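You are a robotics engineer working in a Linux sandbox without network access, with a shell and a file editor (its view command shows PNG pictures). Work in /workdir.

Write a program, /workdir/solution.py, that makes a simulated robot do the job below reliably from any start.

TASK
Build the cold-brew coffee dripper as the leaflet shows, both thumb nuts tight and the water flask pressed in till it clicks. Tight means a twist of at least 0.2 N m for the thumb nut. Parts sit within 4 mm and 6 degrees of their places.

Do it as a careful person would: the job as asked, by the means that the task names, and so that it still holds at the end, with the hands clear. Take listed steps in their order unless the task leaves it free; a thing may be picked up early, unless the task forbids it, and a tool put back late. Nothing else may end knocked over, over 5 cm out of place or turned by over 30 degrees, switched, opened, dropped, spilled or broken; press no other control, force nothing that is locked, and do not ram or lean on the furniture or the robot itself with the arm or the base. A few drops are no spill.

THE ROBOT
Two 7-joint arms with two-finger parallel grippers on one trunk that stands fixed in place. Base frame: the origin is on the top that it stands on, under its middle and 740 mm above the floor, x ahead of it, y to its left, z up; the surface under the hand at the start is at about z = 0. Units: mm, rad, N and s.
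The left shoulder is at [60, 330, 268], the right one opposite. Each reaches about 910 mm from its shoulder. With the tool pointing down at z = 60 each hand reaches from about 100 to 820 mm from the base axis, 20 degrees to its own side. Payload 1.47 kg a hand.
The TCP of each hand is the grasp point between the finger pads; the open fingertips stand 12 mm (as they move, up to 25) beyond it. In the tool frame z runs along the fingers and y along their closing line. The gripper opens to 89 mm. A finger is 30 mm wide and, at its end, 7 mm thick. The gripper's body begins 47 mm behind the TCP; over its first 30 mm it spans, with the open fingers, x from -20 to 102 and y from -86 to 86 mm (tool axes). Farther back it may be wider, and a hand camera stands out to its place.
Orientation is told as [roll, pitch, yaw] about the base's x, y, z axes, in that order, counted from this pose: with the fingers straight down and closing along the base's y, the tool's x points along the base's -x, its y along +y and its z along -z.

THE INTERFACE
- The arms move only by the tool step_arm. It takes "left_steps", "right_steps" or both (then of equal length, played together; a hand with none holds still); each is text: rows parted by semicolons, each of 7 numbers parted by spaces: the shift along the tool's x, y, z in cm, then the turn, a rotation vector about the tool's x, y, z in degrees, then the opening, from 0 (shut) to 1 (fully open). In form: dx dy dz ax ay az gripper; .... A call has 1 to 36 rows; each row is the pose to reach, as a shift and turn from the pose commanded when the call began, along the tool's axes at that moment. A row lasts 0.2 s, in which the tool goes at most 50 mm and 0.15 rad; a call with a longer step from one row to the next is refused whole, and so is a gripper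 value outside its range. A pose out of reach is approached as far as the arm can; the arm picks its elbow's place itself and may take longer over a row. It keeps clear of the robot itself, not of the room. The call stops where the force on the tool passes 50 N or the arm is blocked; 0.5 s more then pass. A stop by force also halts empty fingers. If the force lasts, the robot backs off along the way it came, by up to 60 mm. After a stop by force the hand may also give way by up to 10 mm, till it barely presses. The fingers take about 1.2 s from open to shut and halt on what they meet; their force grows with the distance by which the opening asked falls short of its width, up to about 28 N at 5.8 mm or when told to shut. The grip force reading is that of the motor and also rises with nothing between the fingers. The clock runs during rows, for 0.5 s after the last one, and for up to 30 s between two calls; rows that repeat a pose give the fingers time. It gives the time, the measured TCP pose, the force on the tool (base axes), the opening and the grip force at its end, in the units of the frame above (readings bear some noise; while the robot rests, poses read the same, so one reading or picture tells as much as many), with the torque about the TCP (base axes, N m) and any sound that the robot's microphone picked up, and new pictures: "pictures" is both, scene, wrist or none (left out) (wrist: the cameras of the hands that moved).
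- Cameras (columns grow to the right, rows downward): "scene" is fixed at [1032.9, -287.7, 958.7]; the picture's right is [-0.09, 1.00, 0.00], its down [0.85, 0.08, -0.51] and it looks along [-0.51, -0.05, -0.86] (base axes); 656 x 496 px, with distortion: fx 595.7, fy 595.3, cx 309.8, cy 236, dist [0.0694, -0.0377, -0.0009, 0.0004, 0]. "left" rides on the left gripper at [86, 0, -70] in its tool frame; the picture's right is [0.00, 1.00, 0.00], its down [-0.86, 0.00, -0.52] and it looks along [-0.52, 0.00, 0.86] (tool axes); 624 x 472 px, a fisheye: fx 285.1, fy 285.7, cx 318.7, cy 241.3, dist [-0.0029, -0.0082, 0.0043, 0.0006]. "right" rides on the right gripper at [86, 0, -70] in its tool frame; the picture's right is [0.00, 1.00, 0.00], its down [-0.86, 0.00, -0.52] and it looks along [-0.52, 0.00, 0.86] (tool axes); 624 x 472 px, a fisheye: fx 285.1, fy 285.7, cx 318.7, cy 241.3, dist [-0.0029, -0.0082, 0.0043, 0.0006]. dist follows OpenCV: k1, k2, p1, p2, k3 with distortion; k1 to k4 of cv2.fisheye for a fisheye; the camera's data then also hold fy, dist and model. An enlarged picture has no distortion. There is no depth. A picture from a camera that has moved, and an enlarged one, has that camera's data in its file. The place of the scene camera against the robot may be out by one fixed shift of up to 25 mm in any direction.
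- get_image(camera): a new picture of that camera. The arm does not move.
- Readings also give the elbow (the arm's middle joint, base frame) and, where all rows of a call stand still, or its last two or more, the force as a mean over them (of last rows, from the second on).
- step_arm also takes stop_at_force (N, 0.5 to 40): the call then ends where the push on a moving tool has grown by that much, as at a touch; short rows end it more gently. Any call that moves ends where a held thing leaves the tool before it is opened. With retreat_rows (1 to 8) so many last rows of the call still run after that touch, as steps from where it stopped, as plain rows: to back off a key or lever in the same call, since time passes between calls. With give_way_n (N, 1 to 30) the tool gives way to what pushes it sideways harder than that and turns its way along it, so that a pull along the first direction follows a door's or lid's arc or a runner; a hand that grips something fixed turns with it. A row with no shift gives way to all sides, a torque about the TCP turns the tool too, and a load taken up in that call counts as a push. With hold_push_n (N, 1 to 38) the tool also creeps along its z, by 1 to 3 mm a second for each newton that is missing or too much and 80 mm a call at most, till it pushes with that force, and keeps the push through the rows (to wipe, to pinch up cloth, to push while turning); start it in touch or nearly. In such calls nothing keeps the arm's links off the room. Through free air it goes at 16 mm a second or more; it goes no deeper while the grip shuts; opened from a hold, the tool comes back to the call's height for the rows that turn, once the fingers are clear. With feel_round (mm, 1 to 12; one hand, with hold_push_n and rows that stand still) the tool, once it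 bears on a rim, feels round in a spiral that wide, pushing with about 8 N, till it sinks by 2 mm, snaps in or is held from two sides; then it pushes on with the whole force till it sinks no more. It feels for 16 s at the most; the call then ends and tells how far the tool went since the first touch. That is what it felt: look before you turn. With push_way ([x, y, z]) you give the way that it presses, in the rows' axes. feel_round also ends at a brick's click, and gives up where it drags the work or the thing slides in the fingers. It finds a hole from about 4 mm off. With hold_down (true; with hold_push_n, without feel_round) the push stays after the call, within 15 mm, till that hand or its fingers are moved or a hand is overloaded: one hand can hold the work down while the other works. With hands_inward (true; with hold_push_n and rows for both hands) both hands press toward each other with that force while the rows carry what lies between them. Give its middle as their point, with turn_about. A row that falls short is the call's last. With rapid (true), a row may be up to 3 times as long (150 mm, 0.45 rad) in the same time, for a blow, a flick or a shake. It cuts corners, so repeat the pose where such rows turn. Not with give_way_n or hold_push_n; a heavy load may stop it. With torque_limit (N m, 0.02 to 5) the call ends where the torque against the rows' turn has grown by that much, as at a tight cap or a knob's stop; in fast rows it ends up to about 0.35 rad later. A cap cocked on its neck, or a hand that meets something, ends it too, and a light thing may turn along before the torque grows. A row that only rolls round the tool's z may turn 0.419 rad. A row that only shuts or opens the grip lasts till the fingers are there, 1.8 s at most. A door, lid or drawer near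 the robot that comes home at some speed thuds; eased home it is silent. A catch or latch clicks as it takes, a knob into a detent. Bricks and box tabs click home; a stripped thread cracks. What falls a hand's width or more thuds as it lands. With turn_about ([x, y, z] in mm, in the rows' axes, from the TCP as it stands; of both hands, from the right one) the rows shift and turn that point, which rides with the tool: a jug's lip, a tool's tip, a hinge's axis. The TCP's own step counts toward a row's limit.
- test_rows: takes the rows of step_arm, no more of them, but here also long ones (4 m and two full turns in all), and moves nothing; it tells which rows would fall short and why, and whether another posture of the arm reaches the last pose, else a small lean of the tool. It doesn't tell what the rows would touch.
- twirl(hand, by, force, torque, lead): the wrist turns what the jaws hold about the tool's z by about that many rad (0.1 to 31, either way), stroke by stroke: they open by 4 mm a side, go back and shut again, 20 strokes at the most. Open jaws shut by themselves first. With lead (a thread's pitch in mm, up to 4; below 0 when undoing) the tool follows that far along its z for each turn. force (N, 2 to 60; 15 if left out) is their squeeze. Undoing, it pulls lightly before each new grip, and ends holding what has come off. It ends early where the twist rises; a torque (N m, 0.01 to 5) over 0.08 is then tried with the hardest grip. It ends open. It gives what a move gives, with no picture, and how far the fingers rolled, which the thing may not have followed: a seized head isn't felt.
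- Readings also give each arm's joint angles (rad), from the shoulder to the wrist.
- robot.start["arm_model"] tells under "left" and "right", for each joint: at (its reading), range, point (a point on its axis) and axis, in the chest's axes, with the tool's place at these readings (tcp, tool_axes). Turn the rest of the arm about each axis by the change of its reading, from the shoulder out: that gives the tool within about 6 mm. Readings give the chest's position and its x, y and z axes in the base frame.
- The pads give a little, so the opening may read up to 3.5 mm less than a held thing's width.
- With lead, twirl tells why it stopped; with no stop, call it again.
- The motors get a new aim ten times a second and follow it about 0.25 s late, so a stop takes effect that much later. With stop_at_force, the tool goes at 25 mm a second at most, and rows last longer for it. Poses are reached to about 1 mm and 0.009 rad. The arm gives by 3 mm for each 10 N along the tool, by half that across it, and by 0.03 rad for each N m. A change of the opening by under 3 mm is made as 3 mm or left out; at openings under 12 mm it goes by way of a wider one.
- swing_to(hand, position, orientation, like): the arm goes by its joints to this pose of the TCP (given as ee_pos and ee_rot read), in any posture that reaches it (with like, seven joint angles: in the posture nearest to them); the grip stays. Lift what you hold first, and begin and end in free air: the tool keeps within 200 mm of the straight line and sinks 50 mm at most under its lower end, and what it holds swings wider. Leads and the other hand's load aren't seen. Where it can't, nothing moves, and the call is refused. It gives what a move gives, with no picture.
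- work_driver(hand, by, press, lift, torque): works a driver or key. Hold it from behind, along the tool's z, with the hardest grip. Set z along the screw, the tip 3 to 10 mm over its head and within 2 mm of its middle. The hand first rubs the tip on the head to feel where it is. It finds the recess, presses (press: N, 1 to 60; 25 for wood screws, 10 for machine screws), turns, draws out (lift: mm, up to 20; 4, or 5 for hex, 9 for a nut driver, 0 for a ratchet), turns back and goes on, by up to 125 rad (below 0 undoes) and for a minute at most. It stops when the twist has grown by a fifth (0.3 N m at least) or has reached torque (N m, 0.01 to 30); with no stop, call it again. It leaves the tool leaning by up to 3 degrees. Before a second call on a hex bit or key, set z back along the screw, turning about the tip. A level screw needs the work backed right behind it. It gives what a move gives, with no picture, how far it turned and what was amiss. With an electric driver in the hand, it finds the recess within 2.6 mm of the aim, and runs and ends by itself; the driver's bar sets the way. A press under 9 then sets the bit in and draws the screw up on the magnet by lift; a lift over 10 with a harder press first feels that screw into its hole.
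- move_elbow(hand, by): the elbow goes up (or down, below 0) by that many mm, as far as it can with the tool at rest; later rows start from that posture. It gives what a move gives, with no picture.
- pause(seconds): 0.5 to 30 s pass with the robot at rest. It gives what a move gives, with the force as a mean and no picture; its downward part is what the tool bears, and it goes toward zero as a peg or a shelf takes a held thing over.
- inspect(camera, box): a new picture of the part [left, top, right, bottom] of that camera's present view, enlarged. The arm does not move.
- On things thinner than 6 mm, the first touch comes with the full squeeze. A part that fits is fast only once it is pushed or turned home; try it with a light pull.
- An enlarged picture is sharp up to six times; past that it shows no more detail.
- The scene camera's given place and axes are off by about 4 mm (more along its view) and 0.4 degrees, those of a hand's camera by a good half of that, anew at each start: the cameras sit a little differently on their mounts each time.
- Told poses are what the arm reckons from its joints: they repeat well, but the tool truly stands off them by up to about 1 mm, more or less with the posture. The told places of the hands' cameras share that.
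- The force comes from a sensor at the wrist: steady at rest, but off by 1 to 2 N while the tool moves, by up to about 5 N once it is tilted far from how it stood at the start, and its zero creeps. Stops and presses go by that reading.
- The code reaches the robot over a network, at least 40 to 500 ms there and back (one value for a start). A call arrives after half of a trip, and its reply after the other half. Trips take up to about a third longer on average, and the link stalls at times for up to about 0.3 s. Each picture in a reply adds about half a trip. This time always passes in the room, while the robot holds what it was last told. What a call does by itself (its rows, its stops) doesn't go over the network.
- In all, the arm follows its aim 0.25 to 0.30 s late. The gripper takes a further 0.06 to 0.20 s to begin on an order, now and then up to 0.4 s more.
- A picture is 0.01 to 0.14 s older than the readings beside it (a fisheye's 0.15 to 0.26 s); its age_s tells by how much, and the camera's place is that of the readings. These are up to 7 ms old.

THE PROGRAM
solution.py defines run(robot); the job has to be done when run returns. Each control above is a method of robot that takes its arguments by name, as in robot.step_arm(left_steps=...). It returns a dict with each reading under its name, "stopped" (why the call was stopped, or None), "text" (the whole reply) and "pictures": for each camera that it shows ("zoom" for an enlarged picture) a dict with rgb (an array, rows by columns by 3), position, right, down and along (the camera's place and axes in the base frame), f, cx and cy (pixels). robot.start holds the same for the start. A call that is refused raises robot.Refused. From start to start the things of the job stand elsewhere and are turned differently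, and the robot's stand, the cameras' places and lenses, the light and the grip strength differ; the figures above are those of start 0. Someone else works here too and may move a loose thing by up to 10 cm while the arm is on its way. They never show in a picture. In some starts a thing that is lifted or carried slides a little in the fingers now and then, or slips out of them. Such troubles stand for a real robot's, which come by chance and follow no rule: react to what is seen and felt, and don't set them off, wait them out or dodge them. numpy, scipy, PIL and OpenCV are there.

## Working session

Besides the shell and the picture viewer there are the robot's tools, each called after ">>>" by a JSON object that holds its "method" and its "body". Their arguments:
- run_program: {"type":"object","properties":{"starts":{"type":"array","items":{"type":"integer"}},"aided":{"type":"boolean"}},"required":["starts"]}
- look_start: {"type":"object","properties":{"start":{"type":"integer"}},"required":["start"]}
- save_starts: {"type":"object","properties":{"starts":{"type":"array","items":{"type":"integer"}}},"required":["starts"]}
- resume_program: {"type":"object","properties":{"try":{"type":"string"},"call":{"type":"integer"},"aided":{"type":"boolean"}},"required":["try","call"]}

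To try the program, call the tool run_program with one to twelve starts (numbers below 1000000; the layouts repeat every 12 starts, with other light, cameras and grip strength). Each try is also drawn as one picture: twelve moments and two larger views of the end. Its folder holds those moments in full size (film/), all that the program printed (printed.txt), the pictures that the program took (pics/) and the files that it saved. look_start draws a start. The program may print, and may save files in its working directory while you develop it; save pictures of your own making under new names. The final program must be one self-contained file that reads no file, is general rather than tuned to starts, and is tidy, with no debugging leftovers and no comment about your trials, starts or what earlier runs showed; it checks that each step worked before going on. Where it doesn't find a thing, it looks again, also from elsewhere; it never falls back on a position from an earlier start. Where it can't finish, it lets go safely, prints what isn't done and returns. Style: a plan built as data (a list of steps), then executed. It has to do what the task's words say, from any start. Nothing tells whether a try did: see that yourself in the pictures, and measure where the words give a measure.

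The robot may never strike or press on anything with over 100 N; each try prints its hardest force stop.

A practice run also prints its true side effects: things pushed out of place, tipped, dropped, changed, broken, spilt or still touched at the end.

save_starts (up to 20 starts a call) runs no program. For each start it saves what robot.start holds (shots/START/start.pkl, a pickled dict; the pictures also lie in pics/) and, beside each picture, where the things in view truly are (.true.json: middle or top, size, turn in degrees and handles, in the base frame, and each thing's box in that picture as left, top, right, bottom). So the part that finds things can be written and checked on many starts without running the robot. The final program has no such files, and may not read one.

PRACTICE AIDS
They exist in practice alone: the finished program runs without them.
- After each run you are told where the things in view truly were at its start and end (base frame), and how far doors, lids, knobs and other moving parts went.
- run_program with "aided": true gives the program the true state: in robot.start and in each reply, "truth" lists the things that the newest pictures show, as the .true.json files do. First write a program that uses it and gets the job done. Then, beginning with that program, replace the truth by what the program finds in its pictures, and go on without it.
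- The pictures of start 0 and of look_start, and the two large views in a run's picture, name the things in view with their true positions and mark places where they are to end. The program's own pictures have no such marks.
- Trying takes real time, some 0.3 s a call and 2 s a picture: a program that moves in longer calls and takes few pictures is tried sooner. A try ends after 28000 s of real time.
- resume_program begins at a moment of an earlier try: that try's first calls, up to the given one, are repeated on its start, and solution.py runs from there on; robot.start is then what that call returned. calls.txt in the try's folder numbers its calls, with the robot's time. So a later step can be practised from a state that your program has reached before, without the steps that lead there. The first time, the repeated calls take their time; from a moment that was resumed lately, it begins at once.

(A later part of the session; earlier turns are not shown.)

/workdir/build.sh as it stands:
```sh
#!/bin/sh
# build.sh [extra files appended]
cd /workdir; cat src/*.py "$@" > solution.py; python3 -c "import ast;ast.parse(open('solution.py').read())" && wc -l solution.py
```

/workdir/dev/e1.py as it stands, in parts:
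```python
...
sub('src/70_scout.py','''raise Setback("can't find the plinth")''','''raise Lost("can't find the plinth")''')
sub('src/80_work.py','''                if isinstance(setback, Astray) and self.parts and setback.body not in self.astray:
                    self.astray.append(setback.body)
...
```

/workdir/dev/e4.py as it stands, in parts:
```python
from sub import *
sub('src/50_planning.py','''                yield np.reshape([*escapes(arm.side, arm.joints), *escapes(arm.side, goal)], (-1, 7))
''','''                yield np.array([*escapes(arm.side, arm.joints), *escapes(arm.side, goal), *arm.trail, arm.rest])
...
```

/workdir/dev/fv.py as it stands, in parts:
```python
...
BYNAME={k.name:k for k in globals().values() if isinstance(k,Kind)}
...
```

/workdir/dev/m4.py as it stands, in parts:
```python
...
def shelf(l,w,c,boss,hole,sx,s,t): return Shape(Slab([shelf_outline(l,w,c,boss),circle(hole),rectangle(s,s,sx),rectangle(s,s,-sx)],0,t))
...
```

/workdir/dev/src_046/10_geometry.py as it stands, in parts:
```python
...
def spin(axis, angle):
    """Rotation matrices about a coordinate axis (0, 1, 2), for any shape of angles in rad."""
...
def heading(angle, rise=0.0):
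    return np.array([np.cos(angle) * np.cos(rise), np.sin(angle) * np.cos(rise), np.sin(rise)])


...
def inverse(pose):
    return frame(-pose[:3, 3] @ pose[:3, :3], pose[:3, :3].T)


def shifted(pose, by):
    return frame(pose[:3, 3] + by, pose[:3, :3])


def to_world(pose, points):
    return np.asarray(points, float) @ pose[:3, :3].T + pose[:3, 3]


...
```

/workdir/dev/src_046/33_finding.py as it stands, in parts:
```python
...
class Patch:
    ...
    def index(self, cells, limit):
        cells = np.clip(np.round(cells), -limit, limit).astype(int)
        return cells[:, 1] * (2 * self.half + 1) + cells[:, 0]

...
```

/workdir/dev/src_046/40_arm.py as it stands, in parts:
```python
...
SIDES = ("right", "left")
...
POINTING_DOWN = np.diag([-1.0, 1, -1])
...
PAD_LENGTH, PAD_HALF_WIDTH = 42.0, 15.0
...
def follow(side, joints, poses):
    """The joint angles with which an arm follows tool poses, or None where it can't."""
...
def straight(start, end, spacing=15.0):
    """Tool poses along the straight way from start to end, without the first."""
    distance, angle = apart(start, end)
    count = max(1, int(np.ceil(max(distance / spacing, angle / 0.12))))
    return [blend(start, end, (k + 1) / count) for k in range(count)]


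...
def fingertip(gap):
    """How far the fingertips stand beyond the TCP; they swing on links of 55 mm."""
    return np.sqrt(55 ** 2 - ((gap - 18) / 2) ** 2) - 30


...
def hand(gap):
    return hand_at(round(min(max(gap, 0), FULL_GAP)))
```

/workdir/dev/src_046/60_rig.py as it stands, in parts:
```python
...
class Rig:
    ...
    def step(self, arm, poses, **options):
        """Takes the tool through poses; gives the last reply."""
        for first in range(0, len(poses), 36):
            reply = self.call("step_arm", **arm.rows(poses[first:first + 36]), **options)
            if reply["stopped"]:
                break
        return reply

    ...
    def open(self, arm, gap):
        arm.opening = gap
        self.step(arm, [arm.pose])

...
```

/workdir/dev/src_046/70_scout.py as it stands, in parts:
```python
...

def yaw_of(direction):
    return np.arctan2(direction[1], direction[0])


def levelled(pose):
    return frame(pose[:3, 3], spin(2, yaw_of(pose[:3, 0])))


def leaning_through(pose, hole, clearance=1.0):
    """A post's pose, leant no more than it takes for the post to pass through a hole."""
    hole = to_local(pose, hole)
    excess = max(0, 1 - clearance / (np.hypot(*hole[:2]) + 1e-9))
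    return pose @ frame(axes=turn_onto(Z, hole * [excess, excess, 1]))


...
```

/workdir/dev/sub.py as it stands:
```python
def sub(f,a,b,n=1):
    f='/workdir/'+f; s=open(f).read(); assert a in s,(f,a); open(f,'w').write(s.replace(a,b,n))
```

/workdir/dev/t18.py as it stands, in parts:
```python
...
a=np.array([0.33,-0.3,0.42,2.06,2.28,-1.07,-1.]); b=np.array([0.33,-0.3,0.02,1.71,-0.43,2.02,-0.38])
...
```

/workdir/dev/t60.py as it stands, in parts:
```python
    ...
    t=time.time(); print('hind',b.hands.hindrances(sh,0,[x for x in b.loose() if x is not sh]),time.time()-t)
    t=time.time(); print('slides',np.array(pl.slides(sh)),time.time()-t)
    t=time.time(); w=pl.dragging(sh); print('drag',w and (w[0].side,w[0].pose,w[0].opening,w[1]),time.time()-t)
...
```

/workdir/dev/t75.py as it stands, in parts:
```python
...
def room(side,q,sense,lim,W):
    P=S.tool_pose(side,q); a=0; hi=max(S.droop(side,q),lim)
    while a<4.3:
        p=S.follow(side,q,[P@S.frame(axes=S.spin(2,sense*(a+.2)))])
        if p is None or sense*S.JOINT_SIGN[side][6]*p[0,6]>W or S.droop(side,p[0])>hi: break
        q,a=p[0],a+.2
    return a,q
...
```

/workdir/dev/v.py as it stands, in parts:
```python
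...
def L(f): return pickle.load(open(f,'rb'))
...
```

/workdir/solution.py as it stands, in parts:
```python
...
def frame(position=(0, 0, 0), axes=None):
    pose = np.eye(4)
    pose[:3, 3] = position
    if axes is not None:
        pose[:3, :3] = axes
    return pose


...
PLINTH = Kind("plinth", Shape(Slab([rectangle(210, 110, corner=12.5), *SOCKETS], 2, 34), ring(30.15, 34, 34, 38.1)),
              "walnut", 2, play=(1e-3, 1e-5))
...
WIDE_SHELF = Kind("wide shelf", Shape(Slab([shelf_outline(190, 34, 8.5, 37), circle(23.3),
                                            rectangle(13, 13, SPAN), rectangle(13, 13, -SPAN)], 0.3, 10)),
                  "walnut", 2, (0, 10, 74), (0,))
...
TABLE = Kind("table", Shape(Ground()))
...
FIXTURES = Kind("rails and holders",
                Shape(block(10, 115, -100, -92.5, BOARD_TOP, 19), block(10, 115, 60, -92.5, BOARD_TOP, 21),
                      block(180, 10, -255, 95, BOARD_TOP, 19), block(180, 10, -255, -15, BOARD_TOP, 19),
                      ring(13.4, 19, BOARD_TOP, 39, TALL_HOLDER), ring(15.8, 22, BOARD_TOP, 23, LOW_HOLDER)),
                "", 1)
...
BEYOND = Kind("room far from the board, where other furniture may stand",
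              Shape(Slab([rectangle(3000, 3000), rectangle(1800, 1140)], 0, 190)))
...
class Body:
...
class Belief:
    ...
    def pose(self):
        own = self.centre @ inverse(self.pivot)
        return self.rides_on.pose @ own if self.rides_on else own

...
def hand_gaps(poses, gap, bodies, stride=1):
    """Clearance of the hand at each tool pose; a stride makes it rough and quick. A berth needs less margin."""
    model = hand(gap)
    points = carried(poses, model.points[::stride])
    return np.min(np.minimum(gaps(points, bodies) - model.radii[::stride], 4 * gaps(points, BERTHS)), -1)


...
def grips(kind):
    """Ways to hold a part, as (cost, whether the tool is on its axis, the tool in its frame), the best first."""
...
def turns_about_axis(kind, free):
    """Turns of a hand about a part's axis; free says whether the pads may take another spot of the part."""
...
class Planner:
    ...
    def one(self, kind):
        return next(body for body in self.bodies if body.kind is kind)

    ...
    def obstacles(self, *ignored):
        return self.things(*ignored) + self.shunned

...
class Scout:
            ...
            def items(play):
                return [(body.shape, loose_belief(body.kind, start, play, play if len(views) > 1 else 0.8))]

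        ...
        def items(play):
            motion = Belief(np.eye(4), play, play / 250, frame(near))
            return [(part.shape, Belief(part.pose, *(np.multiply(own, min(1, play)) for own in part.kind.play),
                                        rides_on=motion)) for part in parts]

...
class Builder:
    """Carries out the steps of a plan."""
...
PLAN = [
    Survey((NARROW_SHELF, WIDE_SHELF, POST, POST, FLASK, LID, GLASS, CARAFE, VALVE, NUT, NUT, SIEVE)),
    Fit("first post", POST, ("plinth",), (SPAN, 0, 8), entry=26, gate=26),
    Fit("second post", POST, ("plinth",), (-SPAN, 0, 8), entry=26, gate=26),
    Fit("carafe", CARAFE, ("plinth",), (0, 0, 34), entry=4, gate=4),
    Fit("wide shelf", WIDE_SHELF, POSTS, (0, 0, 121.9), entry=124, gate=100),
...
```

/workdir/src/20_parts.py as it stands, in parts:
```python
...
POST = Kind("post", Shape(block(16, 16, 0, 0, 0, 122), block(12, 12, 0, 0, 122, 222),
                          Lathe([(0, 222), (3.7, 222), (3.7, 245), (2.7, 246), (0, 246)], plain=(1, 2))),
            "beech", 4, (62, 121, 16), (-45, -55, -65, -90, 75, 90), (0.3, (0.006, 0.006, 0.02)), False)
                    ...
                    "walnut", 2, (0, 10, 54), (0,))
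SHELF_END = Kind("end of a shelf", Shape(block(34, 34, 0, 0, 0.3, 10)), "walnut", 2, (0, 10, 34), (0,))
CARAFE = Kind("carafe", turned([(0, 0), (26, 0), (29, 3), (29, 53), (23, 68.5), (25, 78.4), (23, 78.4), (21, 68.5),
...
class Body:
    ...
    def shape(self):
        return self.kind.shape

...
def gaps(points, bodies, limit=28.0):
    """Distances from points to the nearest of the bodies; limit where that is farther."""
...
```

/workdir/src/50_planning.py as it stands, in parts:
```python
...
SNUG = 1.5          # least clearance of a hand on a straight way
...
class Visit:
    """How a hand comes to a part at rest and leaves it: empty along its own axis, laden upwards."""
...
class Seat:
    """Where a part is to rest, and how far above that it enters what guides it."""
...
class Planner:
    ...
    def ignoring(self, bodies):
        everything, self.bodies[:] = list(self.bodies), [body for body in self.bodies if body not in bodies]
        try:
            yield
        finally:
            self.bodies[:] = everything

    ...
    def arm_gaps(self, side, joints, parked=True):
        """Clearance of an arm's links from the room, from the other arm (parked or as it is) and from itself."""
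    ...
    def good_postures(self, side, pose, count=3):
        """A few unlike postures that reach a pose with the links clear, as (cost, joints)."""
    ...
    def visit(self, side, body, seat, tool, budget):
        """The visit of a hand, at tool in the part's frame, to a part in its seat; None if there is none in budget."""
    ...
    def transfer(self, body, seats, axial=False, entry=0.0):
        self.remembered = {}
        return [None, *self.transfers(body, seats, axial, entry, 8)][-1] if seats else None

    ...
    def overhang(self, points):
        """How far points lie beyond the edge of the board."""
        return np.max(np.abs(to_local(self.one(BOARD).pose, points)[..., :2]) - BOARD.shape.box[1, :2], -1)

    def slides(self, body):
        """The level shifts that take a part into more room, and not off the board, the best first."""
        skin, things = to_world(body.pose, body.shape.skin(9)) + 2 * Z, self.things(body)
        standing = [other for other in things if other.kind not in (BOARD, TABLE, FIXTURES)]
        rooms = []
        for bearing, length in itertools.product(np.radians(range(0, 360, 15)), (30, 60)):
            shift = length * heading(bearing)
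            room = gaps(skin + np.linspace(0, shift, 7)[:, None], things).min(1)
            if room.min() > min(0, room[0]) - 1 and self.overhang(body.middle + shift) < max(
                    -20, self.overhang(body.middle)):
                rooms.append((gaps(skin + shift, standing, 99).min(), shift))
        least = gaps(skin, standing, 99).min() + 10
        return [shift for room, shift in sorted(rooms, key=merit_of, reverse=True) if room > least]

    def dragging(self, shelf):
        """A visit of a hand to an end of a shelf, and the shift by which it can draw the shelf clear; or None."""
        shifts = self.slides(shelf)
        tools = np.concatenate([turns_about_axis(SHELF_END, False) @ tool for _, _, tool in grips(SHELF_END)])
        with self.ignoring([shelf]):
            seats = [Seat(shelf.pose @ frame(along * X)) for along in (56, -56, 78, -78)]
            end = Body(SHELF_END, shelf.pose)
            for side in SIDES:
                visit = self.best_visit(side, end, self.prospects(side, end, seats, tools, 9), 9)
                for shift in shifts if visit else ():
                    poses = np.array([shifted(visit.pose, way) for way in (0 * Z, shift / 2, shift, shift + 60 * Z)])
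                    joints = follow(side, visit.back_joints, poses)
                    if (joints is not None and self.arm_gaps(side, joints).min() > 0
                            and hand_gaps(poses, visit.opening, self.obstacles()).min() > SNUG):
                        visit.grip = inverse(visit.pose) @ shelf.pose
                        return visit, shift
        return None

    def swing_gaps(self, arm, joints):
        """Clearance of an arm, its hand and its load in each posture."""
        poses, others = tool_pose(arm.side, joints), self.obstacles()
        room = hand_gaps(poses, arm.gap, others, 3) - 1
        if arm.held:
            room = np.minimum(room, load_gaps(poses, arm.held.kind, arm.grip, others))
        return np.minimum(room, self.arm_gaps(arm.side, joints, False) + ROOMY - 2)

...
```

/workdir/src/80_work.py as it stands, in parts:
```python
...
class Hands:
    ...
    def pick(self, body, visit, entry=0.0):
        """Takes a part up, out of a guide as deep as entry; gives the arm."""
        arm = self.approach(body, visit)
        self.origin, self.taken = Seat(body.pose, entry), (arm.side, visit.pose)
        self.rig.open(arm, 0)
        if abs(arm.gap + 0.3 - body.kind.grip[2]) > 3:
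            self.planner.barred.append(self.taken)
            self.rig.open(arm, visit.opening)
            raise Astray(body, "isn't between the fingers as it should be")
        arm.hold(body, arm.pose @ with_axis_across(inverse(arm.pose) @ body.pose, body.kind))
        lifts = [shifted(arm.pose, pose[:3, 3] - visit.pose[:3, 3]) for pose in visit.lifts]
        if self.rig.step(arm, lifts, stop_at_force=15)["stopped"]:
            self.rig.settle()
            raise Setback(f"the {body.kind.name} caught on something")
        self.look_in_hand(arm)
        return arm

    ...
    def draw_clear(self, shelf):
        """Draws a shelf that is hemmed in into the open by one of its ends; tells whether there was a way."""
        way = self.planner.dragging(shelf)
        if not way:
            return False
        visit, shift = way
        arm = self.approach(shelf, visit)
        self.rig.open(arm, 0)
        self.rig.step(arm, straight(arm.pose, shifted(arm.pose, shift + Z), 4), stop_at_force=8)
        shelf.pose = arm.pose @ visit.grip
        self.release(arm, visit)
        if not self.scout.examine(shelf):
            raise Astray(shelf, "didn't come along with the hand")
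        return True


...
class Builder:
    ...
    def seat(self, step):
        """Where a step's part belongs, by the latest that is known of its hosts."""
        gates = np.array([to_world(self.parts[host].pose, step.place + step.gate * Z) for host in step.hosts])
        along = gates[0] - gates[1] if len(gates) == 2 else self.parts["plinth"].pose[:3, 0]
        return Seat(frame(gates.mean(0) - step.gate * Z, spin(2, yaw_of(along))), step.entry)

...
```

```bash
cd /workdir/dev; python3 - <<'EOF'
from sub import *
sub('src/50_planning.py',"(30, 60)):\n            shift = length * heading(bearing)\n            room = gaps(skin + np.linspace(0, shift, 7)[:, None], things).min(1)","(30, 60, 140)):\n            shift = length * heading(bearing)\n            room = gaps(skin + np.linspace(0, shift, 15)[:, None], things).min(1)")
sub('src/50_planning.py','''            if room.min() > min(0, room[0]) - 1 and self.overhang(body.middle + shift) < max(
                    -20, self.overhang(body.middle)):
                rooms.append((gaps(skin + shift, standing, 99).min(), shift))
        least = gaps(skin, standing, 99).min() + 10
        return [shift for room, shift in sorted(rooms, key=merit_of, reverse=True) if room > least]
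''','''            gain = gaps(ring + shift, standing, 45).min() - gaps(ring, standing, 45).min()
            if gain > 10 and room.min() > min(0, room[0]) - 1 and self.overhang(shelf.middle + shift) < -8:
                gains.append((gain - length / 20, shift))
        return [shift for _, shift in sorted(gains, key=merit_of, reverse=True)]
''')
sub('src/50_planning.py','''    def slides(self, body):
        """The level shifts that take a part into more room, and not off the board, the best first."""
        skin, things = to_world(body.pose, body.shape.skin(9)) + 2 * Z, self.things(body)
''','''    def slides(self, shelf):
        """The level shifts that give the ring of a shelf more room and keep it on the board, the best first."""
        skin, things = to_world(shelf.pose, shelf.shape.skin(9)) + 2 * Z, self.things(shelf)
        ring = skin[np.linalg.norm(skin - shelf.middle, axis=1) < shelf.kind.grip[2] / 2 + 3]
''')
sub('src/50_planning.py',"        rooms = []\n        for bearing, length","        gains = []\n        for bearing, length")
sub('src/50_planning.py',"poses = np.array([shifted(visit.pose, way) for way in (0 * Z, shift / 2, shift, shift + 60 * Z)])","poses = np.array([shifted(visit.pose, way) for way in (*np.linspace(0, shift, 8), shift + 60 * Z)])")
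EOF
sed -i 's/\bring = skin\[/rim = skin[/; s/gaps(ring + shift, standing, 45).min() - gaps(ring, standing, 45)/gaps(rim + shift, standing, 45).min() - gaps(rim, standing, 45)/' ../src/50_planning.py
sed -i "s/print('slides',np.array(pl.slides(sh))/print('slides',np.array(pl.slides(sh))[:3]/; /round(c,2),t\[2,3\]/d" t60.py; timeout 550 python3 t60.py; grep -n "def slides" -A40 ../src/50_planning.py
```

```text
rails [-19.092 -31.82   24.   ] -1.8499999999999979
transfer None 0.8523859977722168
hind [] 0.8416867256164551
slides [[57.956 15.529  0.   ]
 [51.962 30.     0.   ]
 [42.426 42.426  0.   ]] 0.20386719703674316
drag ('right', array([[  -0.643,    0.766,    0.   ,  396.004],
       [   0.766,    0.643,    0.   , -174.102],
       [   0.   ,    0.   ,   -1.   ,   47.241],
       [   0.   ,    0.   ,    0.   ,    1.   ]]), np.float64(43.0), array([57.956, 15.529,  0.   ])) 0.5680453777313232
transfer 1.0390927518947655 2.073413372039795
wide shelf 24 -1 ['r60', 'r60', 'r60', 'r43', '-', 'r60', 'l43', 'r50', 'r60', 'r60', 'r60', 'l60']
wide shelf 16 1 ['r60', 'r60', 'r60', '-', '-', '-', '-', '-', '-', 'r43', '-', '-']
wide shelf 16 -1 ['r60', 'r60', 'r60', 'r43', 'r50', 'r50', 'l43', 'r50', 'r60', 'r60', 'r60', 'r60']
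narrow shelf 24 -1 ['r60', 'r60', 'r60', '-', '-', 'r50', '-', '-', 'r50', 'r60', 'r60', 'r60']
narrow shelf 16 1 ['r60', 'r60', 'r60', '-', '-', '-', '-', '-', '-', 'r60', 'r60', 'r60']
narrow shelf 16 -1 ['r60', 'r60', 'r60', '-', '-', 'r50', '-', '-', 'r50', 'r60', 'r60', 'l60']
300:    def slides(self, shelf):
301-        """The level shifts that give the ring of a shelf more room and keep it on the board, the best first."""
302-        skin, things = to_world(shelf.pose, shelf.shape.skin(9)) + 2 * Z, self.things(shelf)
303-        rim = skin[np.linalg.norm(skin - shelf.middle, axis=1) < shelf.kind.grip[2] / 2 + 3]
304-        standing = [other for other in things if other.kind not in (BOARD, TABLE, FIXTURES)]
305-        gains = []
306-        for bearing, length in itertools.product(np.radians(range(0, 360, 15)), (30, 60, 140)):
307-            shift = length * heading(bearing)
308-            room = gaps(skin + np.linspace(0, shift, 15)[:, None], things).min(1)
309-            gain = gaps(rim + shift, standing, 45).min() - gaps(rim, standing, 45).min()
310-            if gain > 10 and room.min() > min(0, room[0]) - 1 and self.overhang(shelf.middle + shift) < -8:
311-                gains.append((gain - length / 20, shift))
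312-        return [shift for _, shift in sorted(gains, key=merit_of, reverse=True)]
313-
314-    def dragging(self, shelf):
315-        """A visit of a hand to an end of a shelf, and the shift by which it can draw the shelf clear; or None."""
316-        shifts = self.slides(shelf)
317-        tools = np.concatenate([turns_about_axis(SHELF_END, False) @ tool for _, _, tool in grips(SHELF_END)])
318-        with self.ignoring([shelf]):
319-            seats = [Seat(shelf.pose @ frame(along * X)) for along in (56, -56, 78, -78)]
320-            end = Body(SHELF_END, shelf.pose)
321-            for side in SIDES:
322-                visit = self.best_visit(side, end, self.prospects(side, end, seats, tools, 9), 9)
323-                for shift in shifts if visit else ():
324-                    poses = np.array([shifted(visit.pose, way) for way in (*np.linspace(0, shift, 8), shift + 60 * Z)])
325-                    joints = follow(side, visit.back_joints, poses)
326-                    if (joints is not None and self.arm_gaps(side, joints).min() > 0
327-                            and hand_gaps(poses, visit.opening, self.obstacles()).min() > SNUG):
328-                        visit.grip = inverse(visit.pose) @ shelf.pose
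329-                        return visit, shift
330-        return None
331-
332-    def swing_gaps(self, arm, joints):
333-        """Clearance of an arm, its hand and its load in each posture."""
334-        poses, others = tool_pose(arm.side, joints), self.obstacles()
335-        room = hand_gaps(poses, arm.gap, others, 3) - 1
336-        if arm.held:
337-            room = np.minimum(room, load_gaps(poses, arm.held.kind, arm.grip, others))
338-        return np.minimum(room, self.arm_gaps(arm.side, joints, False) + ROOMY - 2)
339-
340-    def retreat(self, arm, gap):
```

```bash
cd /workdir; grep -q "^ATTEMPTS" dev/resume191.py || printf '\n\nATTEMPTS = 2\n' >> dev/resume191.py; ./build.sh dev/log.py dev/resume191.py
```

```text
2764 solution.py
```

>>> {"method": "resume_program", "body": {"try": "048_start191", "call": 374}}

```text
start 191: the program ran to its end; ended at 1051 s after 152 calls; force stops 0; side effects: none; picture: runs/050_start191/film.png
truly, at the start (base frame, mm): stepped post middle [438.0, -184.0, 27.0], turned 56.0 degrees; stepped post middle [484.0, -138.0, 27.0], turned 56.0 degrees; small carafe middle [105.0, -212.0, 45.0], turned 21.0 degrees; wide shelf middle [509.0, -396.0, 24.0], turned -135.0 degrees; grounds glass middle [279.0, -110.0, 46.0], turned -125.0 degrees; drip sieve middle [368.0, 11.0, 31.0], turned 165.0 degrees; narrow shelf middle [587.0, -474.0, 24.0], turned -135.0 degrees; drip valve middle [135.0, 67.0, 17.0], turned 49.0 degrees; flask lid middle [79.0, -106.0, 26.0], turned -17.0 degrees; thumb nut middle [693.0, -492.0, 8.0], turned -125.0 degrees; thumb nut middle [619.0, -567.0, 8.0], turned -145.0 degrees; water flask middle [191.0, -309.0, 32.0], turned -149.0 degrees; dripper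 plinth middle [354.0, -269.0, 30.0], turned 135.0 degrees; dripper leaflet middle [349.0, -678.0, 133.0], turned 147.0 degrees; dripper parts board middle [396.0, -226.0, 20.0], turned 135.0 degrees
truly, at the end (base frame, mm): stepped post middle [301.0, -216.0, 142.0], turned -135.0 degrees; stepped post middle [407.0, -321.0, 142.0], turned -135.0 degrees; small carafe middle [353.0, -268.0, 84.0], turned 10.0 degrees; wide shelf middle [432.0, -217.0, 24.0], turned 130.0 degrees; grounds glass middle [279.0, -110.0, 46.0], turned -125.0 degrees; drip sieve middle [368.0, 11.0, 31.0], turned 165.0 degrees; narrow shelf middle [587.0, -474.0, 24.0], turned -135.0 degrees; drip valve middle [135.0, 67.0, 17.0], turned 49.0 degrees; flask lid middle [79.0, -106.0, 26.0], turned -17.0 degrees; thumb nut middle [693.0, -492.0, 8.0], turned -125.0 degrees; thumb nut middle [619.0, -567.0, 8.0], turned -145.0 degrees; water flask middle [191.0, -309.0, 32.0], turned -149.0 degrees; filter jug middle [-10.0, -915.0, 235.0], turned -135.0 degrees; dripper leaflet middle [349.0, -678.0, 133.0], turned 147.0 degrees
set in the wide shelf: the wide shelf can't be gripped where it seems to be
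set in the wide shelf: the wide shelf can't be gripped where it seems to be
Not done: set in the wide shelf; set in the grounds glass
```

```bash
cd /workdir; cp dev/final_046.py solution.py; tail -22 runs/050_start191/log.txt | cut -c1-200; cd dev; cat > t61.py <<'EOF'
from t60 import *
def restore(run,i=-1):
    e=L(f'/workdir/runs/{run}/fits.pkl')[i]
    b=Builder(R,PLAN); b.bodies[:]=[Body(BYNAME[n],p) for n,p in e['bodies']]
    for s,(p,q,g) in e['arms'].items(): a=b.rig.arms[s]; a.pose,a.joints,a.gap=p,q,g
    b.planner.shunned[1:]=[Body(BEYOND,BP)]
    return b
if __name__=='__main__':
    BYNAME.update({k.name:k for k in (TABLE,)})
    b=restore('050_start191'); pl=b.planner; sh=pl.one(WIDE_SHELF)
    print(sh.pose, pl.one(PLINTH).pose, pl.one(FIXTURES).pose)
    print(np.array(pl.slides(sh))[:3]); print(pl.dragging(sh))
    with pl.ignoring([sh]):
        for along in (56,-56,78,-78):
            for _,_,tool in sorted(grips(SHELF_END),key=lambda g:-g[2][2,3])[:5]:
                print(along,round(tool[2,3],1),[[ (x.kind.name[:6],round(float(hand_gaps(sh.pose@frame(along*X)@t,g,[x])),1)) for x in pl.obstacles() for g in (39,) if hand_gaps(sh.pose@frame(along*X)@t,g,[x])<6] for t in turns_about_axis(SHELF_END,False)@tool])
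EOF
python3 t61.py
```

```text
   [129] t953 swing_to r {} -> [674.6, -445.1, 158.1] F[0.6, -0.9, -0.2] g88.4  
  fit#8 examine thumb nut | 0.91 p3 [-1.2 -0.1  1.9] [-1.1 -0.5 -0. ]
   alikes [0.91 0.53 0.53]
gather sieve ((0.9), ([368.,   9.,  33.]))
   [132] t961 swing_to r {} -> [374.5, -18.2, 158.4] F[0.5, -1.1, -1.2] g88.4  
   [135] t968 swing_to r {} -> [339.5, 11.7, 157.9] F[-0.3, -1.3, 0.0] g88.4  
  fit#9 examine sieve | 0.89 p3 [-0.   1.3 -1.9] [-0.5  0.9 -0. ]
   alikes [ 0.89 -0.52  0.21]
===== set in the wide shelf
RELAY
SETBACK the wide shelf can't be gripped where it seems to be 
===== set in the wide shelf
   [138] t1004 swing_to r {} -> [436.6, -240.6, 212.1] F[0.4, -0.9, -0.9] g88.4  
   [141] t1008 swing_to r {} -> [428.7, -173.2, 264.5] F[0.1, -0.9, -0.4] g88.4  
   [142] t1012 swing_to r {} -> [392.4, -133.0, 189.1] F[0.2, -1.1, 0.3] g88.4  
  fit#10 examine wide shelf | 0.92 p3 [-0.  -0.1  0.1] [-0. -0. -0.]
RELAY
SETBACK the wide shelf can't be gripped where it seems to be 
   [145] t1044 swing_to r {} -> [431.9, -107.0, 276.3] F[-0.1, -0.8, 0.2] g88.4  
   [146] t1047 swing_to r {} -> [385.0, -482.3, 342.4] F[0.7, -0.7, -0.7] g88.4  
   [147] t1049 swing_to r {} -> [259.9, -578.6, 371.5] F[0.6, -0.5, -0.9] g88.4  
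   [148] t1050 swing_to r {} -> [129.5, -600.2, 400.1] F[0.4, -0.7, -0.9] g88.4  
[[  -0.646   -0.748   -0.153  432.167]
 [   0.762   -0.624   -0.171 -216.109]
 [   0.032   -0.227    0.973   20.857]
 [   0.       0.       0.       1.   ]] [[  -0.708   -0.706    0.     352.691]
 [   0.706   -0.708    0.    -268.804]
 [   0.       0.       1.      12.13 ]
 [   0.       0.       0.       1.   ]] [[  -0.707   -0.707    0.     396.   ]
 [   0.707   -0.707    0.    -226.   ]
 [   0.       0.       1.       0.   ]
 [   0.       0.       0.       1.   ]]
[[ 42.426  42.426   0.   ]
 [  0.     60.      0.   ]
 [121.244 -70.      0.   ]]
None
56 28.4 [[('plinth', 3.3), ('post', 5.0), ('carafe', -4.0)], [('plinth', 3.3), ('post', 5.0), ('carafe', -4.0)]]
56 27.5 [[('plinth', 3.6), ('post', 5.2), ('carafe', -3.7)], [('plinth', 3.6), ('post', 5.2), ('carafe', -3.7)]]
56 26.6 [[('plinth', 3.2), ('post', 5.4), ('carafe', -3.3)], [('plinth', 3.2), ('post', 5.4), ('carafe', -3.3)]]
56 25.7 [[('plinth', 3.0), ('post', 5.6), ('carafe', -3.0)], [('plinth', 3.0), ('post', 5.6), ('carafe', -3.0)]]
56 24.8 [[('parts ', 5.9), ('plinth', 2.4), ('post', 5.8), ('carafe', -3.0)], [('parts ', 5.9), ('plinth', 2.4), ('post', 5.8), ('carafe', -3.0)]]
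-56 28.4 [[('parts ', 5.8), ('plinth', -4.9), ('post', -9.1)], [('parts ', 5.8), ('plinth', -4.9), ('post', -9.1)]]
-56 27.5 [[('parts ', 4.9), ('plinth', -5.8), ('post', -8.9)], [('parts ', 4.9), ('plinth', -5.8), ('post', -8.9)]]
-56 26.6 [[('parts ', 4.1), ('plinth', -5.8), ('post', -8.7)], [('parts ', 4.1), ('plinth', -5.8), ('post', -8.7)]]
-56 25.7 [[('parts ', 3.2), ('plinth', -5.5), ('post', -8.5)], [('parts ', 3.2), ('plinth', -5.5), ('post', -8.5)]]
-56 24.8 [[('parts ', 2.3), ('plinth', -5.2), ('post', -8.3)], [('parts ', 2.3), ('plinth', -5.2), ('post', -8.3)]]
78 28.4 [[('plinth', 5.2), ('post', 2.7)], [('plinth', 5.2), ('post', 2.7)]]
78 27.5 [[('plinth', 5.2), ('post', 2.9)], [('plinth', 5.2), ('post', 2.9)]]
78 26.6 [[('plinth', 4.9), ('post', 3.1)], [('plinth', 4.9), ('post', 3.1)]]
78 25.7 [[('plinth', 4.0), ('post', 3.3)], [('plinth', 4.0), ('post', 3.3)]]
78 24.8 [[('plinth', 3.2), ('post', 3.5)], [('plinth', 3.2), ('post', 3.5)]]
-78 28.4 [[('parts ', 5.1), ('plinth', -5.1), ('post', -4.6)], [('parts ', 5.1), ('plinth', -5.1), ('post', -4.6)]]
-78 27.5 [[('parts ', 4.2), ('plinth', -5.9), ('post', -4.6)], [('parts ', 4.2), ('plinth', -5.9), ('post', -4.6)]]
-78 26.6 [[('parts ', 3.3), ('plinth', -5.9), ('post', -4.5)], [('parts ', 3.3), ('plinth', -5.9), ('post', -4.5)]]
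-78 25.7 [[('parts ', 2.5), ('rails ', 5.2), ('plinth', -5.6), ('post', -4.5)], [('parts ', 2.5), ('rails ', 5.2), ('plinth', -5.6), ('post', -4.5)]]
-78 24.8 [[('parts ', 1.6), ('rails ', 4.4), ('plinth', -5.5), ('post', -4.5)], [('parts ', 1.6), ('rails ', 4.4), ('plinth', -5.5), ('post', -4.5)]]
```

```bash
cd /workdir/dev; python3 - <<'EOF'
from sub import *
sub('src/50_planning.py',"seats = [Seat(shelf.pose @ frame(along * X)) for along","seats = [Seat(levelled(shelf.pose @ frame(along * X))) for along")
# yaw_of and levelled belong with the geometry now
s=open('/workdir/src/70_scout.py').read()
a=s.index('def yaw_of(direction):'); b=s.index('def leaning_through')
blk=s[a:b]; open('/workdir/src/70_scout.py','w').write(s[:a]+s[b:])
g=open('/workdir/src/10_geometry.py').read()
i=g.index('def shifted(')
open('/workdir/src/10_geometry.py','w').write(g[:i]+blk+g[i:])
EOF
sed -i '/with pl.ignoring/,$d' t61.py; cat >> t61.py <<'EOF'
    w=pl.dragging(sh)
    if w:
        sh.pose=levelled(shifted(sh.pose,w[1])); sh.pose[2,3]=20
        b.parts['plinth']=pl.one(PLINTH); ps=[x for x in b.bodies if x.kind is POST]; b.parts['first post'],b.parts['second post']=ps
        v=pl.transfer(sh,[b.seat(PLAN[4])]); print('transfer',v and v.cost)
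EOF
sed -i 's/print(pl.dragging(sh))/w=pl.dragging(sh); print(w and (w[0].side,w[0].pose,w[0].opening,w[1]))/' t61.py; python3 t61.py; sed -n 1,75p ../src/10_geometry.py
```

```text
[[  -0.646   -0.748   -0.153  432.167]
 [   0.762   -0.624   -0.171 -216.109]
 [   0.032   -0.227    0.973   20.857]
 [   0.       0.       0.       1.   ]] [[  -0.708   -0.706    0.     352.691]
 [   0.706   -0.708    0.    -268.804]
 [   0.       0.       1.      12.13 ]
 [   0.       0.       0.       1.   ]] [[  -0.707   -0.707    0.     396.   ]
 [   0.707   -0.707    0.    -226.   ]
 [   0.       0.       1.       0.   ]
 [   0.       0.       0.       1.   ]]
[[ 42.426  42.426   0.   ]
 [  0.     60.      0.   ]
 [121.244 -70.      0.   ]]
('right', array([[   0.647,   -0.763,    0.   ,  381.755],
       [  -0.763,   -0.647,    0.   , -156.643],
       [   0.   ,    0.   ,   -1.   ,   51.776],
       [   0.   ,    0.   ,    0.   ,    1.   ]]), np.float64(50.0), array([42.426, 42.426,  0.   ]))
transfer 0.8217777782075925
# ---------------------------------------------------------------- geometry

X, Y, Z = AXES = np.eye(3)


def unit(v):
    v = np.asarray(v, float)
    return v / (np.linalg.norm(v, axis=-1, keepdims=True) + 1e-12)


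def spin(axis, angle):
    """Rotation matrices about a coordinate axis (0, 1, 2), for any shape of angles in rad."""
    angle = np.asarray(angle, float)
    i, j = (axis + 1) % 3, (axis + 2) % 3
    m = np.zeros(angle.shape + (3, 3))
    m[..., axis, axis] = 1
    m[..., i, i] = m[..., j, j] = np.cos(angle)
    m[..., j, i] = np.sin(angle)
    m[..., i, j] = -np.sin(angle)
    return m


def turn(vector):
    return Rotation.from_rotvec(vector).as_matrix()


def turn_vector(matrix):
    return Rotation.from_matrix(matrix).as_rotvec()


def turn_onto(a, b):
    """The smallest rotation that takes direction a to direction b."""
    axis = np.cross(a, b)
    if np.linalg.norm(axis) < 1e-9:
        axis = np.cross(a, X if abs(a[0]) < 0.9 else Y)
    return turn(unit(axis) * angle_between(a, b))


def angle_between(a, b):
    return np.arccos(np.clip(np.sum(unit(a) * unit(b), -1), -1, 1))


def wrap(angle):
    return (angle + np.pi) % (2 * np.pi) - np.pi


def heading(angle, rise=0.0):
    return np.array([np.cos(angle) * np.cos(rise), np.sin(angle) * np.cos(rise), np.sin(rise)])


def frame(position=(0, 0, 0), axes=None):
    pose = np.eye(4)
    pose[:3, 3] = position
    if axes is not None:
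        pose[:3, :3] = axes
    return pose


def inverse(pose):
    return frame(-pose[:3, 3] @ pose[:3, :3], pose[:3, :3].T)


def yaw_of(direction):
    return np.arctan2(direction[1], direction[0])


def levelled(pose):
    return frame(pose[:3, 3], spin(2, yaw_of(pose[:3, 0])))


def shifted(pose, by):
    return frame(pose[:3, 3] + by, pose[:3, :3])


def to_world(pose, points):
```

```bash
cd /workdir/dev; python3 - <<'EOF'
from sub import *
sub('src/50_planning.py',"tools = np.concatenate([turns_about_axis(SHELF_END, False) @ tool for _, _, tool in grips(SHELF_END)])","tools = turns_about_axis(SHELF_END, False) @ frame((fingertip(SHELF_END.grip[2]) + 2.5) * Z, POINTING_DOWN)")
sub('src/20_parts.py','"walnut", 2, (0, 10, 34), (0,))','"walnut", 2, (0, 10, 34))')
EOF
python3 t61.py | tail -5; cd ..; ./build.sh dev/log.py dev/resume191.py
```

```text
('right', array([[   0.647,   -0.763,    0.   ,  381.755],
       [  -0.763,   -0.647,    0.   , -156.643],
       [   0.   ,    0.   ,   -1.   ,   50.3  ],
       [   0.   ,    0.   ,    0.   ,    1.   ]]), np.float64(50.0), array([42.426, 42.426,  0.   ]))
transfer 0.8217777782075925
2764 solution.py
```

>>> {"method": "resume_program", "body": {"try": "048_start191", "call": 374}}

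```text
start 191: the program ran to its end; ended at 1162 s after 182 calls; force stops 1, the hardest at 50 N; side effects: none; picture: runs/051_start191/film.png
truly, at the start (base frame, mm): stepped post middle [438.0, -184.0, 27.0], turned 56.0 degrees; stepped post middle [484.0, -138.0, 27.0], turned 56.0 degrees; small carafe middle [105.0, -212.0, 45.0], turned 21.0 degrees; wide shelf middle [509.0, -396.0, 24.0], turned -135.0 degrees; grounds glass middle [279.0, -110.0, 46.0], turned -125.0 degrees; drip sieve middle [368.0, 11.0, 31.0], turned 165.0 degrees; narrow shelf middle [587.0, -474.0, 24.0], turned -135.0 degrees; drip valve middle [135.0, 67.0, 17.0], turned 49.0 degrees; flask lid middle [79.0, -106.0, 26.0], turned -17.0 degrees; thumb nut middle [693.0, -492.0, 8.0], turned -125.0 degrees; thumb nut middle [619.0, -567.0, 8.0], turned -145.0 degrees; water flask middle [191.0, -309.0, 32.0], turned -149.0 degrees; dripper plinth middle [354.0, -269.0, 30.0], turned 135.0 degrees; dripper leaflet middle [349.0, -678.0, 133.0], turned 147.0 degrees; dripper parts board middle [396.0, -226.0, 20.0], turned 135.0 degrees
truly, at the end (base frame, mm): stepped post middle [301.0, -216.0, 142.0], turned -135.0 degrees; stepped post middle [407.0, -321.0, 142.0], turned -135.0 degrees; small carafe middle [353.0, -268.0, 84.0], turned 10.0 degrees; wide shelf middle [432.0, -217.0, 25.0], turned 141.0 degrees; grounds glass middle [279.0, -110.0, 46.0], turned -125.0 degrees; drip sieve middle [368.0, 11.0, 31.0], turned 165.0 degrees; narrow shelf middle [587.0, -474.0, 24.0], turned -135.0 degrees; drip valve middle [135.0, 67.0, 17.0], turned 49.0 degrees; flask lid middle [79.0, -106.0, 26.0], turned -17.0 degrees; thumb nut middle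 [693.0, -492.0, 8.0], turned -125.0 degrees; thumb nut middle [619.0, -567.0, 8.0], turned -145.0 degrees; water flask middle [191.0, -309.0, 32.0], turned -149.0 degrees; filter jug middle [-10.0, -915.0, 235.0], turned -135.0 degrees; dripper leaflet middle [349.0, -678.0, 133.0], turned 147.0 degrees
set in the wide shelf: the wide shelf can't be gripped where it seems to be
set in the wide shelf: the wide shelf can't be gripped where it seems to be
Not done: set in the wide shelf; set in the grounds glass
```

```bash
cd /workdir; cp dev/final_046.py solution.py; sed -n '/===== set in the wide/,$p' runs/051_start191/log.txt | cut -c1-260
```

```text
===== set in the wide shelf
RELAY
   [138] t1008 step_arm r {'right_steps': 1} -> [340.1, 11.7, 158.2] F[-0.5, -1.0, 0.0] g49.6  
   [139] t1010 swing_to r {} -> [435.0, 111.7, 246.6] F[-1.3, -1.9, -0.3] g49.6  
   [140] t1013 swing_to r {} -> [381.7, -157.4, 230.8] F[0.3, -0.8, -0.8] g49.6  
  fit#10 track wide shelf | 0.92 p1.2 [2.3 0.4 0.3] [ 0.3 -0.4  0.1]
   [143] t1021 step_arm r {'right_steps': 15, 'stop_at_force': 6} -> [383.7, -156.8, 85.4] F[0.3, -0.8, -0.6] g49.6  
  fit#11 track wide shelf | 0.94 p1.2 [-0.3 -0.2 -0.1] [-0.  -0.  -0.1]
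   [146] t1026 step_arm r {'right_steps': 9, 'stop_at_force': 6} -> [383.2, -156.2, 50.3] F[0.1, -0.7, -0.7] g49.6  
   [147] t1028 step_arm r {'right_steps': 1} -> [384.4, -154.6, 54.9] F[0.3, -0.6, -0.1] g0.0 stopped in row 1 (right hand): the force on the tool passed its limit at 50 N (the readings are from after the stop) ['stops so far: 1, the hardest at 50 N']
   [148] t1032 step_arm r {'right_steps': 16, 'stop_at_force': 8} -> [426.8, -112.9, 56.2] F[0.4, -0.9, -1.0] g0.0  ['stops so far: 1, the hardest at 50 N']
   [149] t1033 step_arm r {'right_steps': 1} -> [426.7, -113.0, 56.1] F[0.3, -0.8, -1.0] g49.6  ['stops so far: 1, the hardest at 50 N']
   [150] t1041 step_arm r {'right_steps': 18, 'stop_at_force': 8} -> [426.6, -112.7, 236.1] F[0.3, -0.7, -1.0] g49.6  ['stops so far: 1, the hardest at 50 N']
   [151] t1043 step_arm r {'right_steps': 1} -> [426.6, -112.8, 235.9] F[0.3, -0.6, -0.9] g88.4  ['stops so far: 1, the hardest at 50 N']
   [152] t1046 swing_to r {} -> [666.1, -49.9, 404.4] F[-1.7, -2.6, 1.1] g88.4  ['stops so far: 1, the hardest at 50 N']
   [153] t1048 swing_to r {} -> [483.7, -195.8, 217.4] F[0.4, -0.6, -1.3] g88.4  ['stops so far: 1, the hardest at 50 N']
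   [156] t1054 swing_to r {} -> [418.7, -135.0, 205.9] F[-0.2, -0.8, -0.1] g88.4  ['stops so far: 1, the hardest at 50 N']
  fit#12 examine wide shelf | 0.13 p3 [-4.9 -0.9  4.5] [-0.8  3.7 -1.1]
  fit#13 examine wide shelf | 0.90 p3 [0.  0.  0.1] [ 0.1  0.  -0.2]
   [159] t1063 swing_to r {} -> [455.2, -232.1, 305.4] F[-0.2, -0.7, -0.7] g88.4  ['stops so far: 1, the hardest at 50 N']
   [160] t1064 swing_to r {} -> [413.2, -234.2, 212.3] F[0.1, -0.8, -0.7] g88.4  ['stops so far: 1, the hardest at 50 N']
   [163] t1067 swing_to r {} -> [454.8, -229.1, 305.3] F[-0.3, -0.8, -0.7] g88.4  ['stops so far: 1, the hardest at 50 N']
   [164] t1074 swing_to r {} -> [391.9, -134.2, 189.3] F[0.2, -0.9, 0.4] g88.4  ['stops so far: 1, the hardest at 50 N']
  fit#14 examine wide shelf | 0.95 p3 [-0.2  0.2 -0.3] [-0.4  0.3 -0.1]
RELAY
SETBACK the wide shelf can't be gripped where it seems to be 
===== set in the wide shelf
   [167] t1112 swing_to r {} -> [453.6, -224.5, 305.5] F[-0.4, -0.7, -0.5] g88.4  ['stops so far: 1, the hardest at 50 N']
   [168] t1113 swing_to r {} -> [413.2, -233.8, 211.5] F[-0.1, -0.6, -0.6] g88.4  ['stops so far: 1, the hardest at 50 N']
   [171] t1116 swing_to r {} -> [452.8, -222.0, 305.8] F[-0.4, -0.5, -0.6] g88.4  ['stops so far: 1, the hardest at 50 N']
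   [172] t1122 swing_to r {} -> [391.9, -132.9, 189.8] F[0.1, -0.9, 0.1] g88.4  ['stops so far: 1, the hardest at 50 N']
  fit#15 examine wide shelf | 0.94 p3 [0.1 0.2 0.1] [ 0. -0. -0.]
RELAY
SETBACK the wide shelf can't be gripped where it seems to be 
   [175] t1155 swing_to r {} -> [431.7, -106.8, 276.8] F[-0.1, -0.7, 0.5] g88.4  ['stops so far: 1, the hardest at 50 N']
   [176] t1158 swing_to r {} -> [384.7, -481.3, 342.7] F[0.6, -0.3, -0.8] g88.4  ['stops so far: 1, the hardest at 50 N']
   [177] t1160 swing_to r {} -> [261.0, -577.4, 372.0] F[0.3, -0.4, -0.8] g88.4  ['stops so far: 1, the hardest at 50 N']
   [178] t1162 swing_to r {} -> [130.1, -600.0, 399.8] F[-0.2, -1.0, -1.2] g88.4  ['stops so far: 1, the hardest at 50 N']
```

```bash
cd /workdir/dev; grep -n "PAD_HALF_WIDTH\b" ../src/40_arm.py | head -3; python3 - <<'EOF'
from sub import *
p='/workdir/src/50_planning.py'; s=open(p).read()
a=s.index('    def dragging(self, shelf):'); b=s.index('    def swing_gaps(self')
s=s[:a]+'''    def dragging(self, shelf):
        """A visit of a corner of the shut fingers to the hole of a shelf, and a shift that draws it clear; or None."""
        for shift, depth, side, sense in itertools.product(self.slides(shelf), (10, 6, 1.5), SIDES, (1, -1)):
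            axes = spin(2, yaw_of(sense * shift)) @ spin(1, sense * 0.6) @ POINTING_DOWN
            pose = frame(shelf.middle - depth * Z - axes @ [-sense * PAD_HALF_WIDTH, 0, fingertip(0)], axes)
            backs = np.array([shifted(pose, -way * axes[:, 2]) for way in range(10, 101, 10)])
            way = np.array([*backs[::-3], *(shifted(pose, part) for part in np.linspace(0, shift, 15)),
                            shifted(backs[-1], shift)])
            if hand_gaps(way, 0, self.obstacles(shelf)).min() < SNUG or hand_gaps(pose, 0, [shelf]) < 0.5:
                continue
            for cost, joints in self.good_postures(side, way[0]):
                path = follow(side, joints, way)
                if path is not None and self.arm_gaps(side, path).min() > 0:
                    return Visit(side, pose, inverse(pose) @ shelf.pose, 1.0, backs, backs, joints, joints, cost), shift
        return None

'''+s[b:]
s=s.replace("(30, 60, 140)):","(45, 70, 150)):")
open(p,'w').write(s)
sub('src/80_work.py','''"""Draws a shelf that is hemmed in into the open by one of its ends; tells whether there was a way."""''','''"""Draws a shelf that is hemmed in into the open by its hole; tells whether there was a way."""''')
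sub('src/80_work.py','''        self.rig.open(arm, 0)
        self.rig.step(arm, straight(arm.pose, shifted(arm.pose, shift + Z), 4), stop_at_force=8)''','''        self.rig.step(arm, straight(arm.pose, shifted(arm.pose, shift), 4), stop_at_force=8)''')
s=open('/workdir/src/20_parts.py').read()
s=''.join(l for l in s.splitlines(True) if not l.startswith('SHELF_END')); open('/workdir/src/20_parts.py','w').write(s)
EOF
cat > t61.py <<'EOF'
from t60 import *
def restore(run,i=-1):
    e=L(f'/workdir/runs/{run}/fits.pkl')[i]
    b=Builder(R,PLAN); b.bodies[:]=[Body(BYNAME[n],p) for n,p in e['bodies']]
    for s,(p,q,g) in e['arms'].items(): a=b.rig.arms[s]; a.pose,a.joints,a.gap=p,q,g
    b.planner.shunned[1:]=[Body(BEYOND,BP)]
    return b
if __name__=='__main__':
  for run in ('050_start191','051_start191'):
    b=restore(run); pl=b.planner; sh=pl.one(WIDE_SHELF)
    t=time.time(); w=pl.dragging(sh); print(w and (w[0].side,w[0].pose,w[0].cost,w[1],sh.middle,to_world(w[0].pose,hand(0).points)[:,2].min(),hand_gaps(w[0].pose,0,[sh])),time.time()-t)
    if w:
        sh.pose=levelled(shifted(sh.pose,w[1]*.75)); sh.pose[2,3]=20
        b.parts['plinth']=pl.one(PLINTH); ps=[x for x in b.bodies if x.kind is POST]; b.parts['first post'],b.parts['second post']=ps
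        v=pl.transfer(sh,[b.seat(PLAN[4])]); print('transfer',v and v.cost)
EOF
python3 t61.py; timeout 400 python3 t60.py | tail -6
```

```text
17:PAD_LENGTH, PAD_HALF_WIDTH = 42.0, 15.0
('right', array([[  -0.584,   -0.707,   -0.399,  432.311],
       [  -0.584,    0.707,   -0.399, -216.059],
       [   0.565,    0.   ,   -0.825,   44.361],
       [   0.   ,    0.   ,    0.   ,    1.   ]]), np.float64(0.5354867992104532), array([31.82, 31.82,  0.  ]), array([ 431.379, -216.99 ,   25.869]), np.float64(15.869454117631971), np.float64(3.080641176132769)) 0.29704809188842773
transfer 1.4218399129382473
('right', array([[  -0.584,   -0.707,   -0.399,  431.79 ],
       [  -0.584,    0.707,   -0.399, -216.123],
       [   0.565,    0.   ,   -0.825,   44.855],
       [   0.   ,    0.   ,    0.   ,    1.   ]]), np.float64(0.5387576465607269), array([31.82, 31.82,  0.  ]), array([ 430.858, -217.055,   26.363]), np.float64(16.36338072762059), np.float64(2.2088526958013825)) 0.2888491153717041
transfer 1.4222207812142111
wide shelf 24 -1 ['r1', 'r1', 'r1', 'r1', 'r1', 'r1', 'r1', 'r1', 'r1', 'r1', 'r1', 'r1']
wide shelf 16 1 ['r1', 'r1', 'r1', 'r1', 'r1', 'r1', '-', '-', '-', '-', '-', '-']
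wide shelf 16 -1 ['r1', 'r1', 'r1', 'r1', 'r1', 'r1', 'r1', 'r1', 'r1', 'r1', 'r1', 'r1']
narrow shelf 24 -1 ['r1', 'r1', 'r1', 'r1', 'r1', 'r1', 'r1', 'r1', 'r1', 'r1', 'r1', 'r1']
narrow shelf 16 1 ['r1', 'r1', 'r1', 'r1', 'r1', 'r1', 'r1', 'r1', 'r1', 'r1', 'r1', 'r1']
narrow shelf 16 -1 ['r1', 'r1', 'r1', 'r1', 'r1', 'r1', 'r1', 'r1', 'r1', 'r1', 'r1', 'r1']
```

```bash
cd /workdir; grep -n "def dragging" -A18 src/50_planning.py | head -22; grep -n "def draw_clear" -A14 src/80_work.py; ./build.sh dev/log.py dev/resume191.py
```

```text
314:    def dragging(self, shelf):
315-        """A visit of a corner of the shut fingers to the hole of a shelf, and a shift that draws it clear; or None."""
316-        for shift, depth, side, sense in itertools.product(self.slides(shelf), (10, 6, 1.5), SIDES, (1, -1)):
317-            axes = spin(2, yaw_of(sense * shift)) @ spin(1, sense * 0.6) @ POINTING_DOWN
318-            pose = frame(shelf.middle - depth * Z - axes @ [-sense * PAD_HALF_WIDTH, 0, fingertip(0)], axes)
319-            backs = np.array([shifted(pose, -way * axes[:, 2]) for way in range(10, 101, 10)])
320-            way = np.array([*backs[::-3], *(shifted(pose, part) for part in np.linspace(0, shift, 15)),
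321-                            shifted(backs[-1], shift)])
322-            if hand_gaps(way, 0, self.obstacles(shelf)).min() < SNUG or hand_gaps(pose, 0, [shelf]) < 0.5:
323-                continue
324-            for cost, joints in self.good_postures(side, way[0]):
325-                path = follow(side, joints, way)
326-                if path is not None and self.arm_gaps(side, path).min() > 0:
327-                    return Visit(side, pose, inverse(pose) @ shelf.pose, 1.0, backs, backs, joints, joints, cost), shift
328-        return None
329-
330-    def swing_gaps(self, arm, joints):
331-        """Clearance of an arm, its hand and its load in each posture."""
332-        poses, others = tool_pose(arm.side, joints), self.obstacles()
159:    def draw_clear(self, shelf):
160-        """Draws a shelf that is hemmed in into the open by its hole; tells whether there was a way."""
161-        way = self.planner.dragging(shelf)
162-        if not way:
163-            return False
164-        visit, shift = way
165-        arm = self.approach(shelf, visit)
166-        self.rig.step(arm, straight(arm.pose, shifted(arm.pose, shift), 4), stop_at_force=8)
167-        shelf.pose = arm.pose @ visit.grip
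168-        self.release(arm, visit)
169-        if not self.scout.examine(shelf):
170-            raise Astray(shelf, "didn't come along with the hand")
171-        return True
172-
173-
2760 solution.py
```

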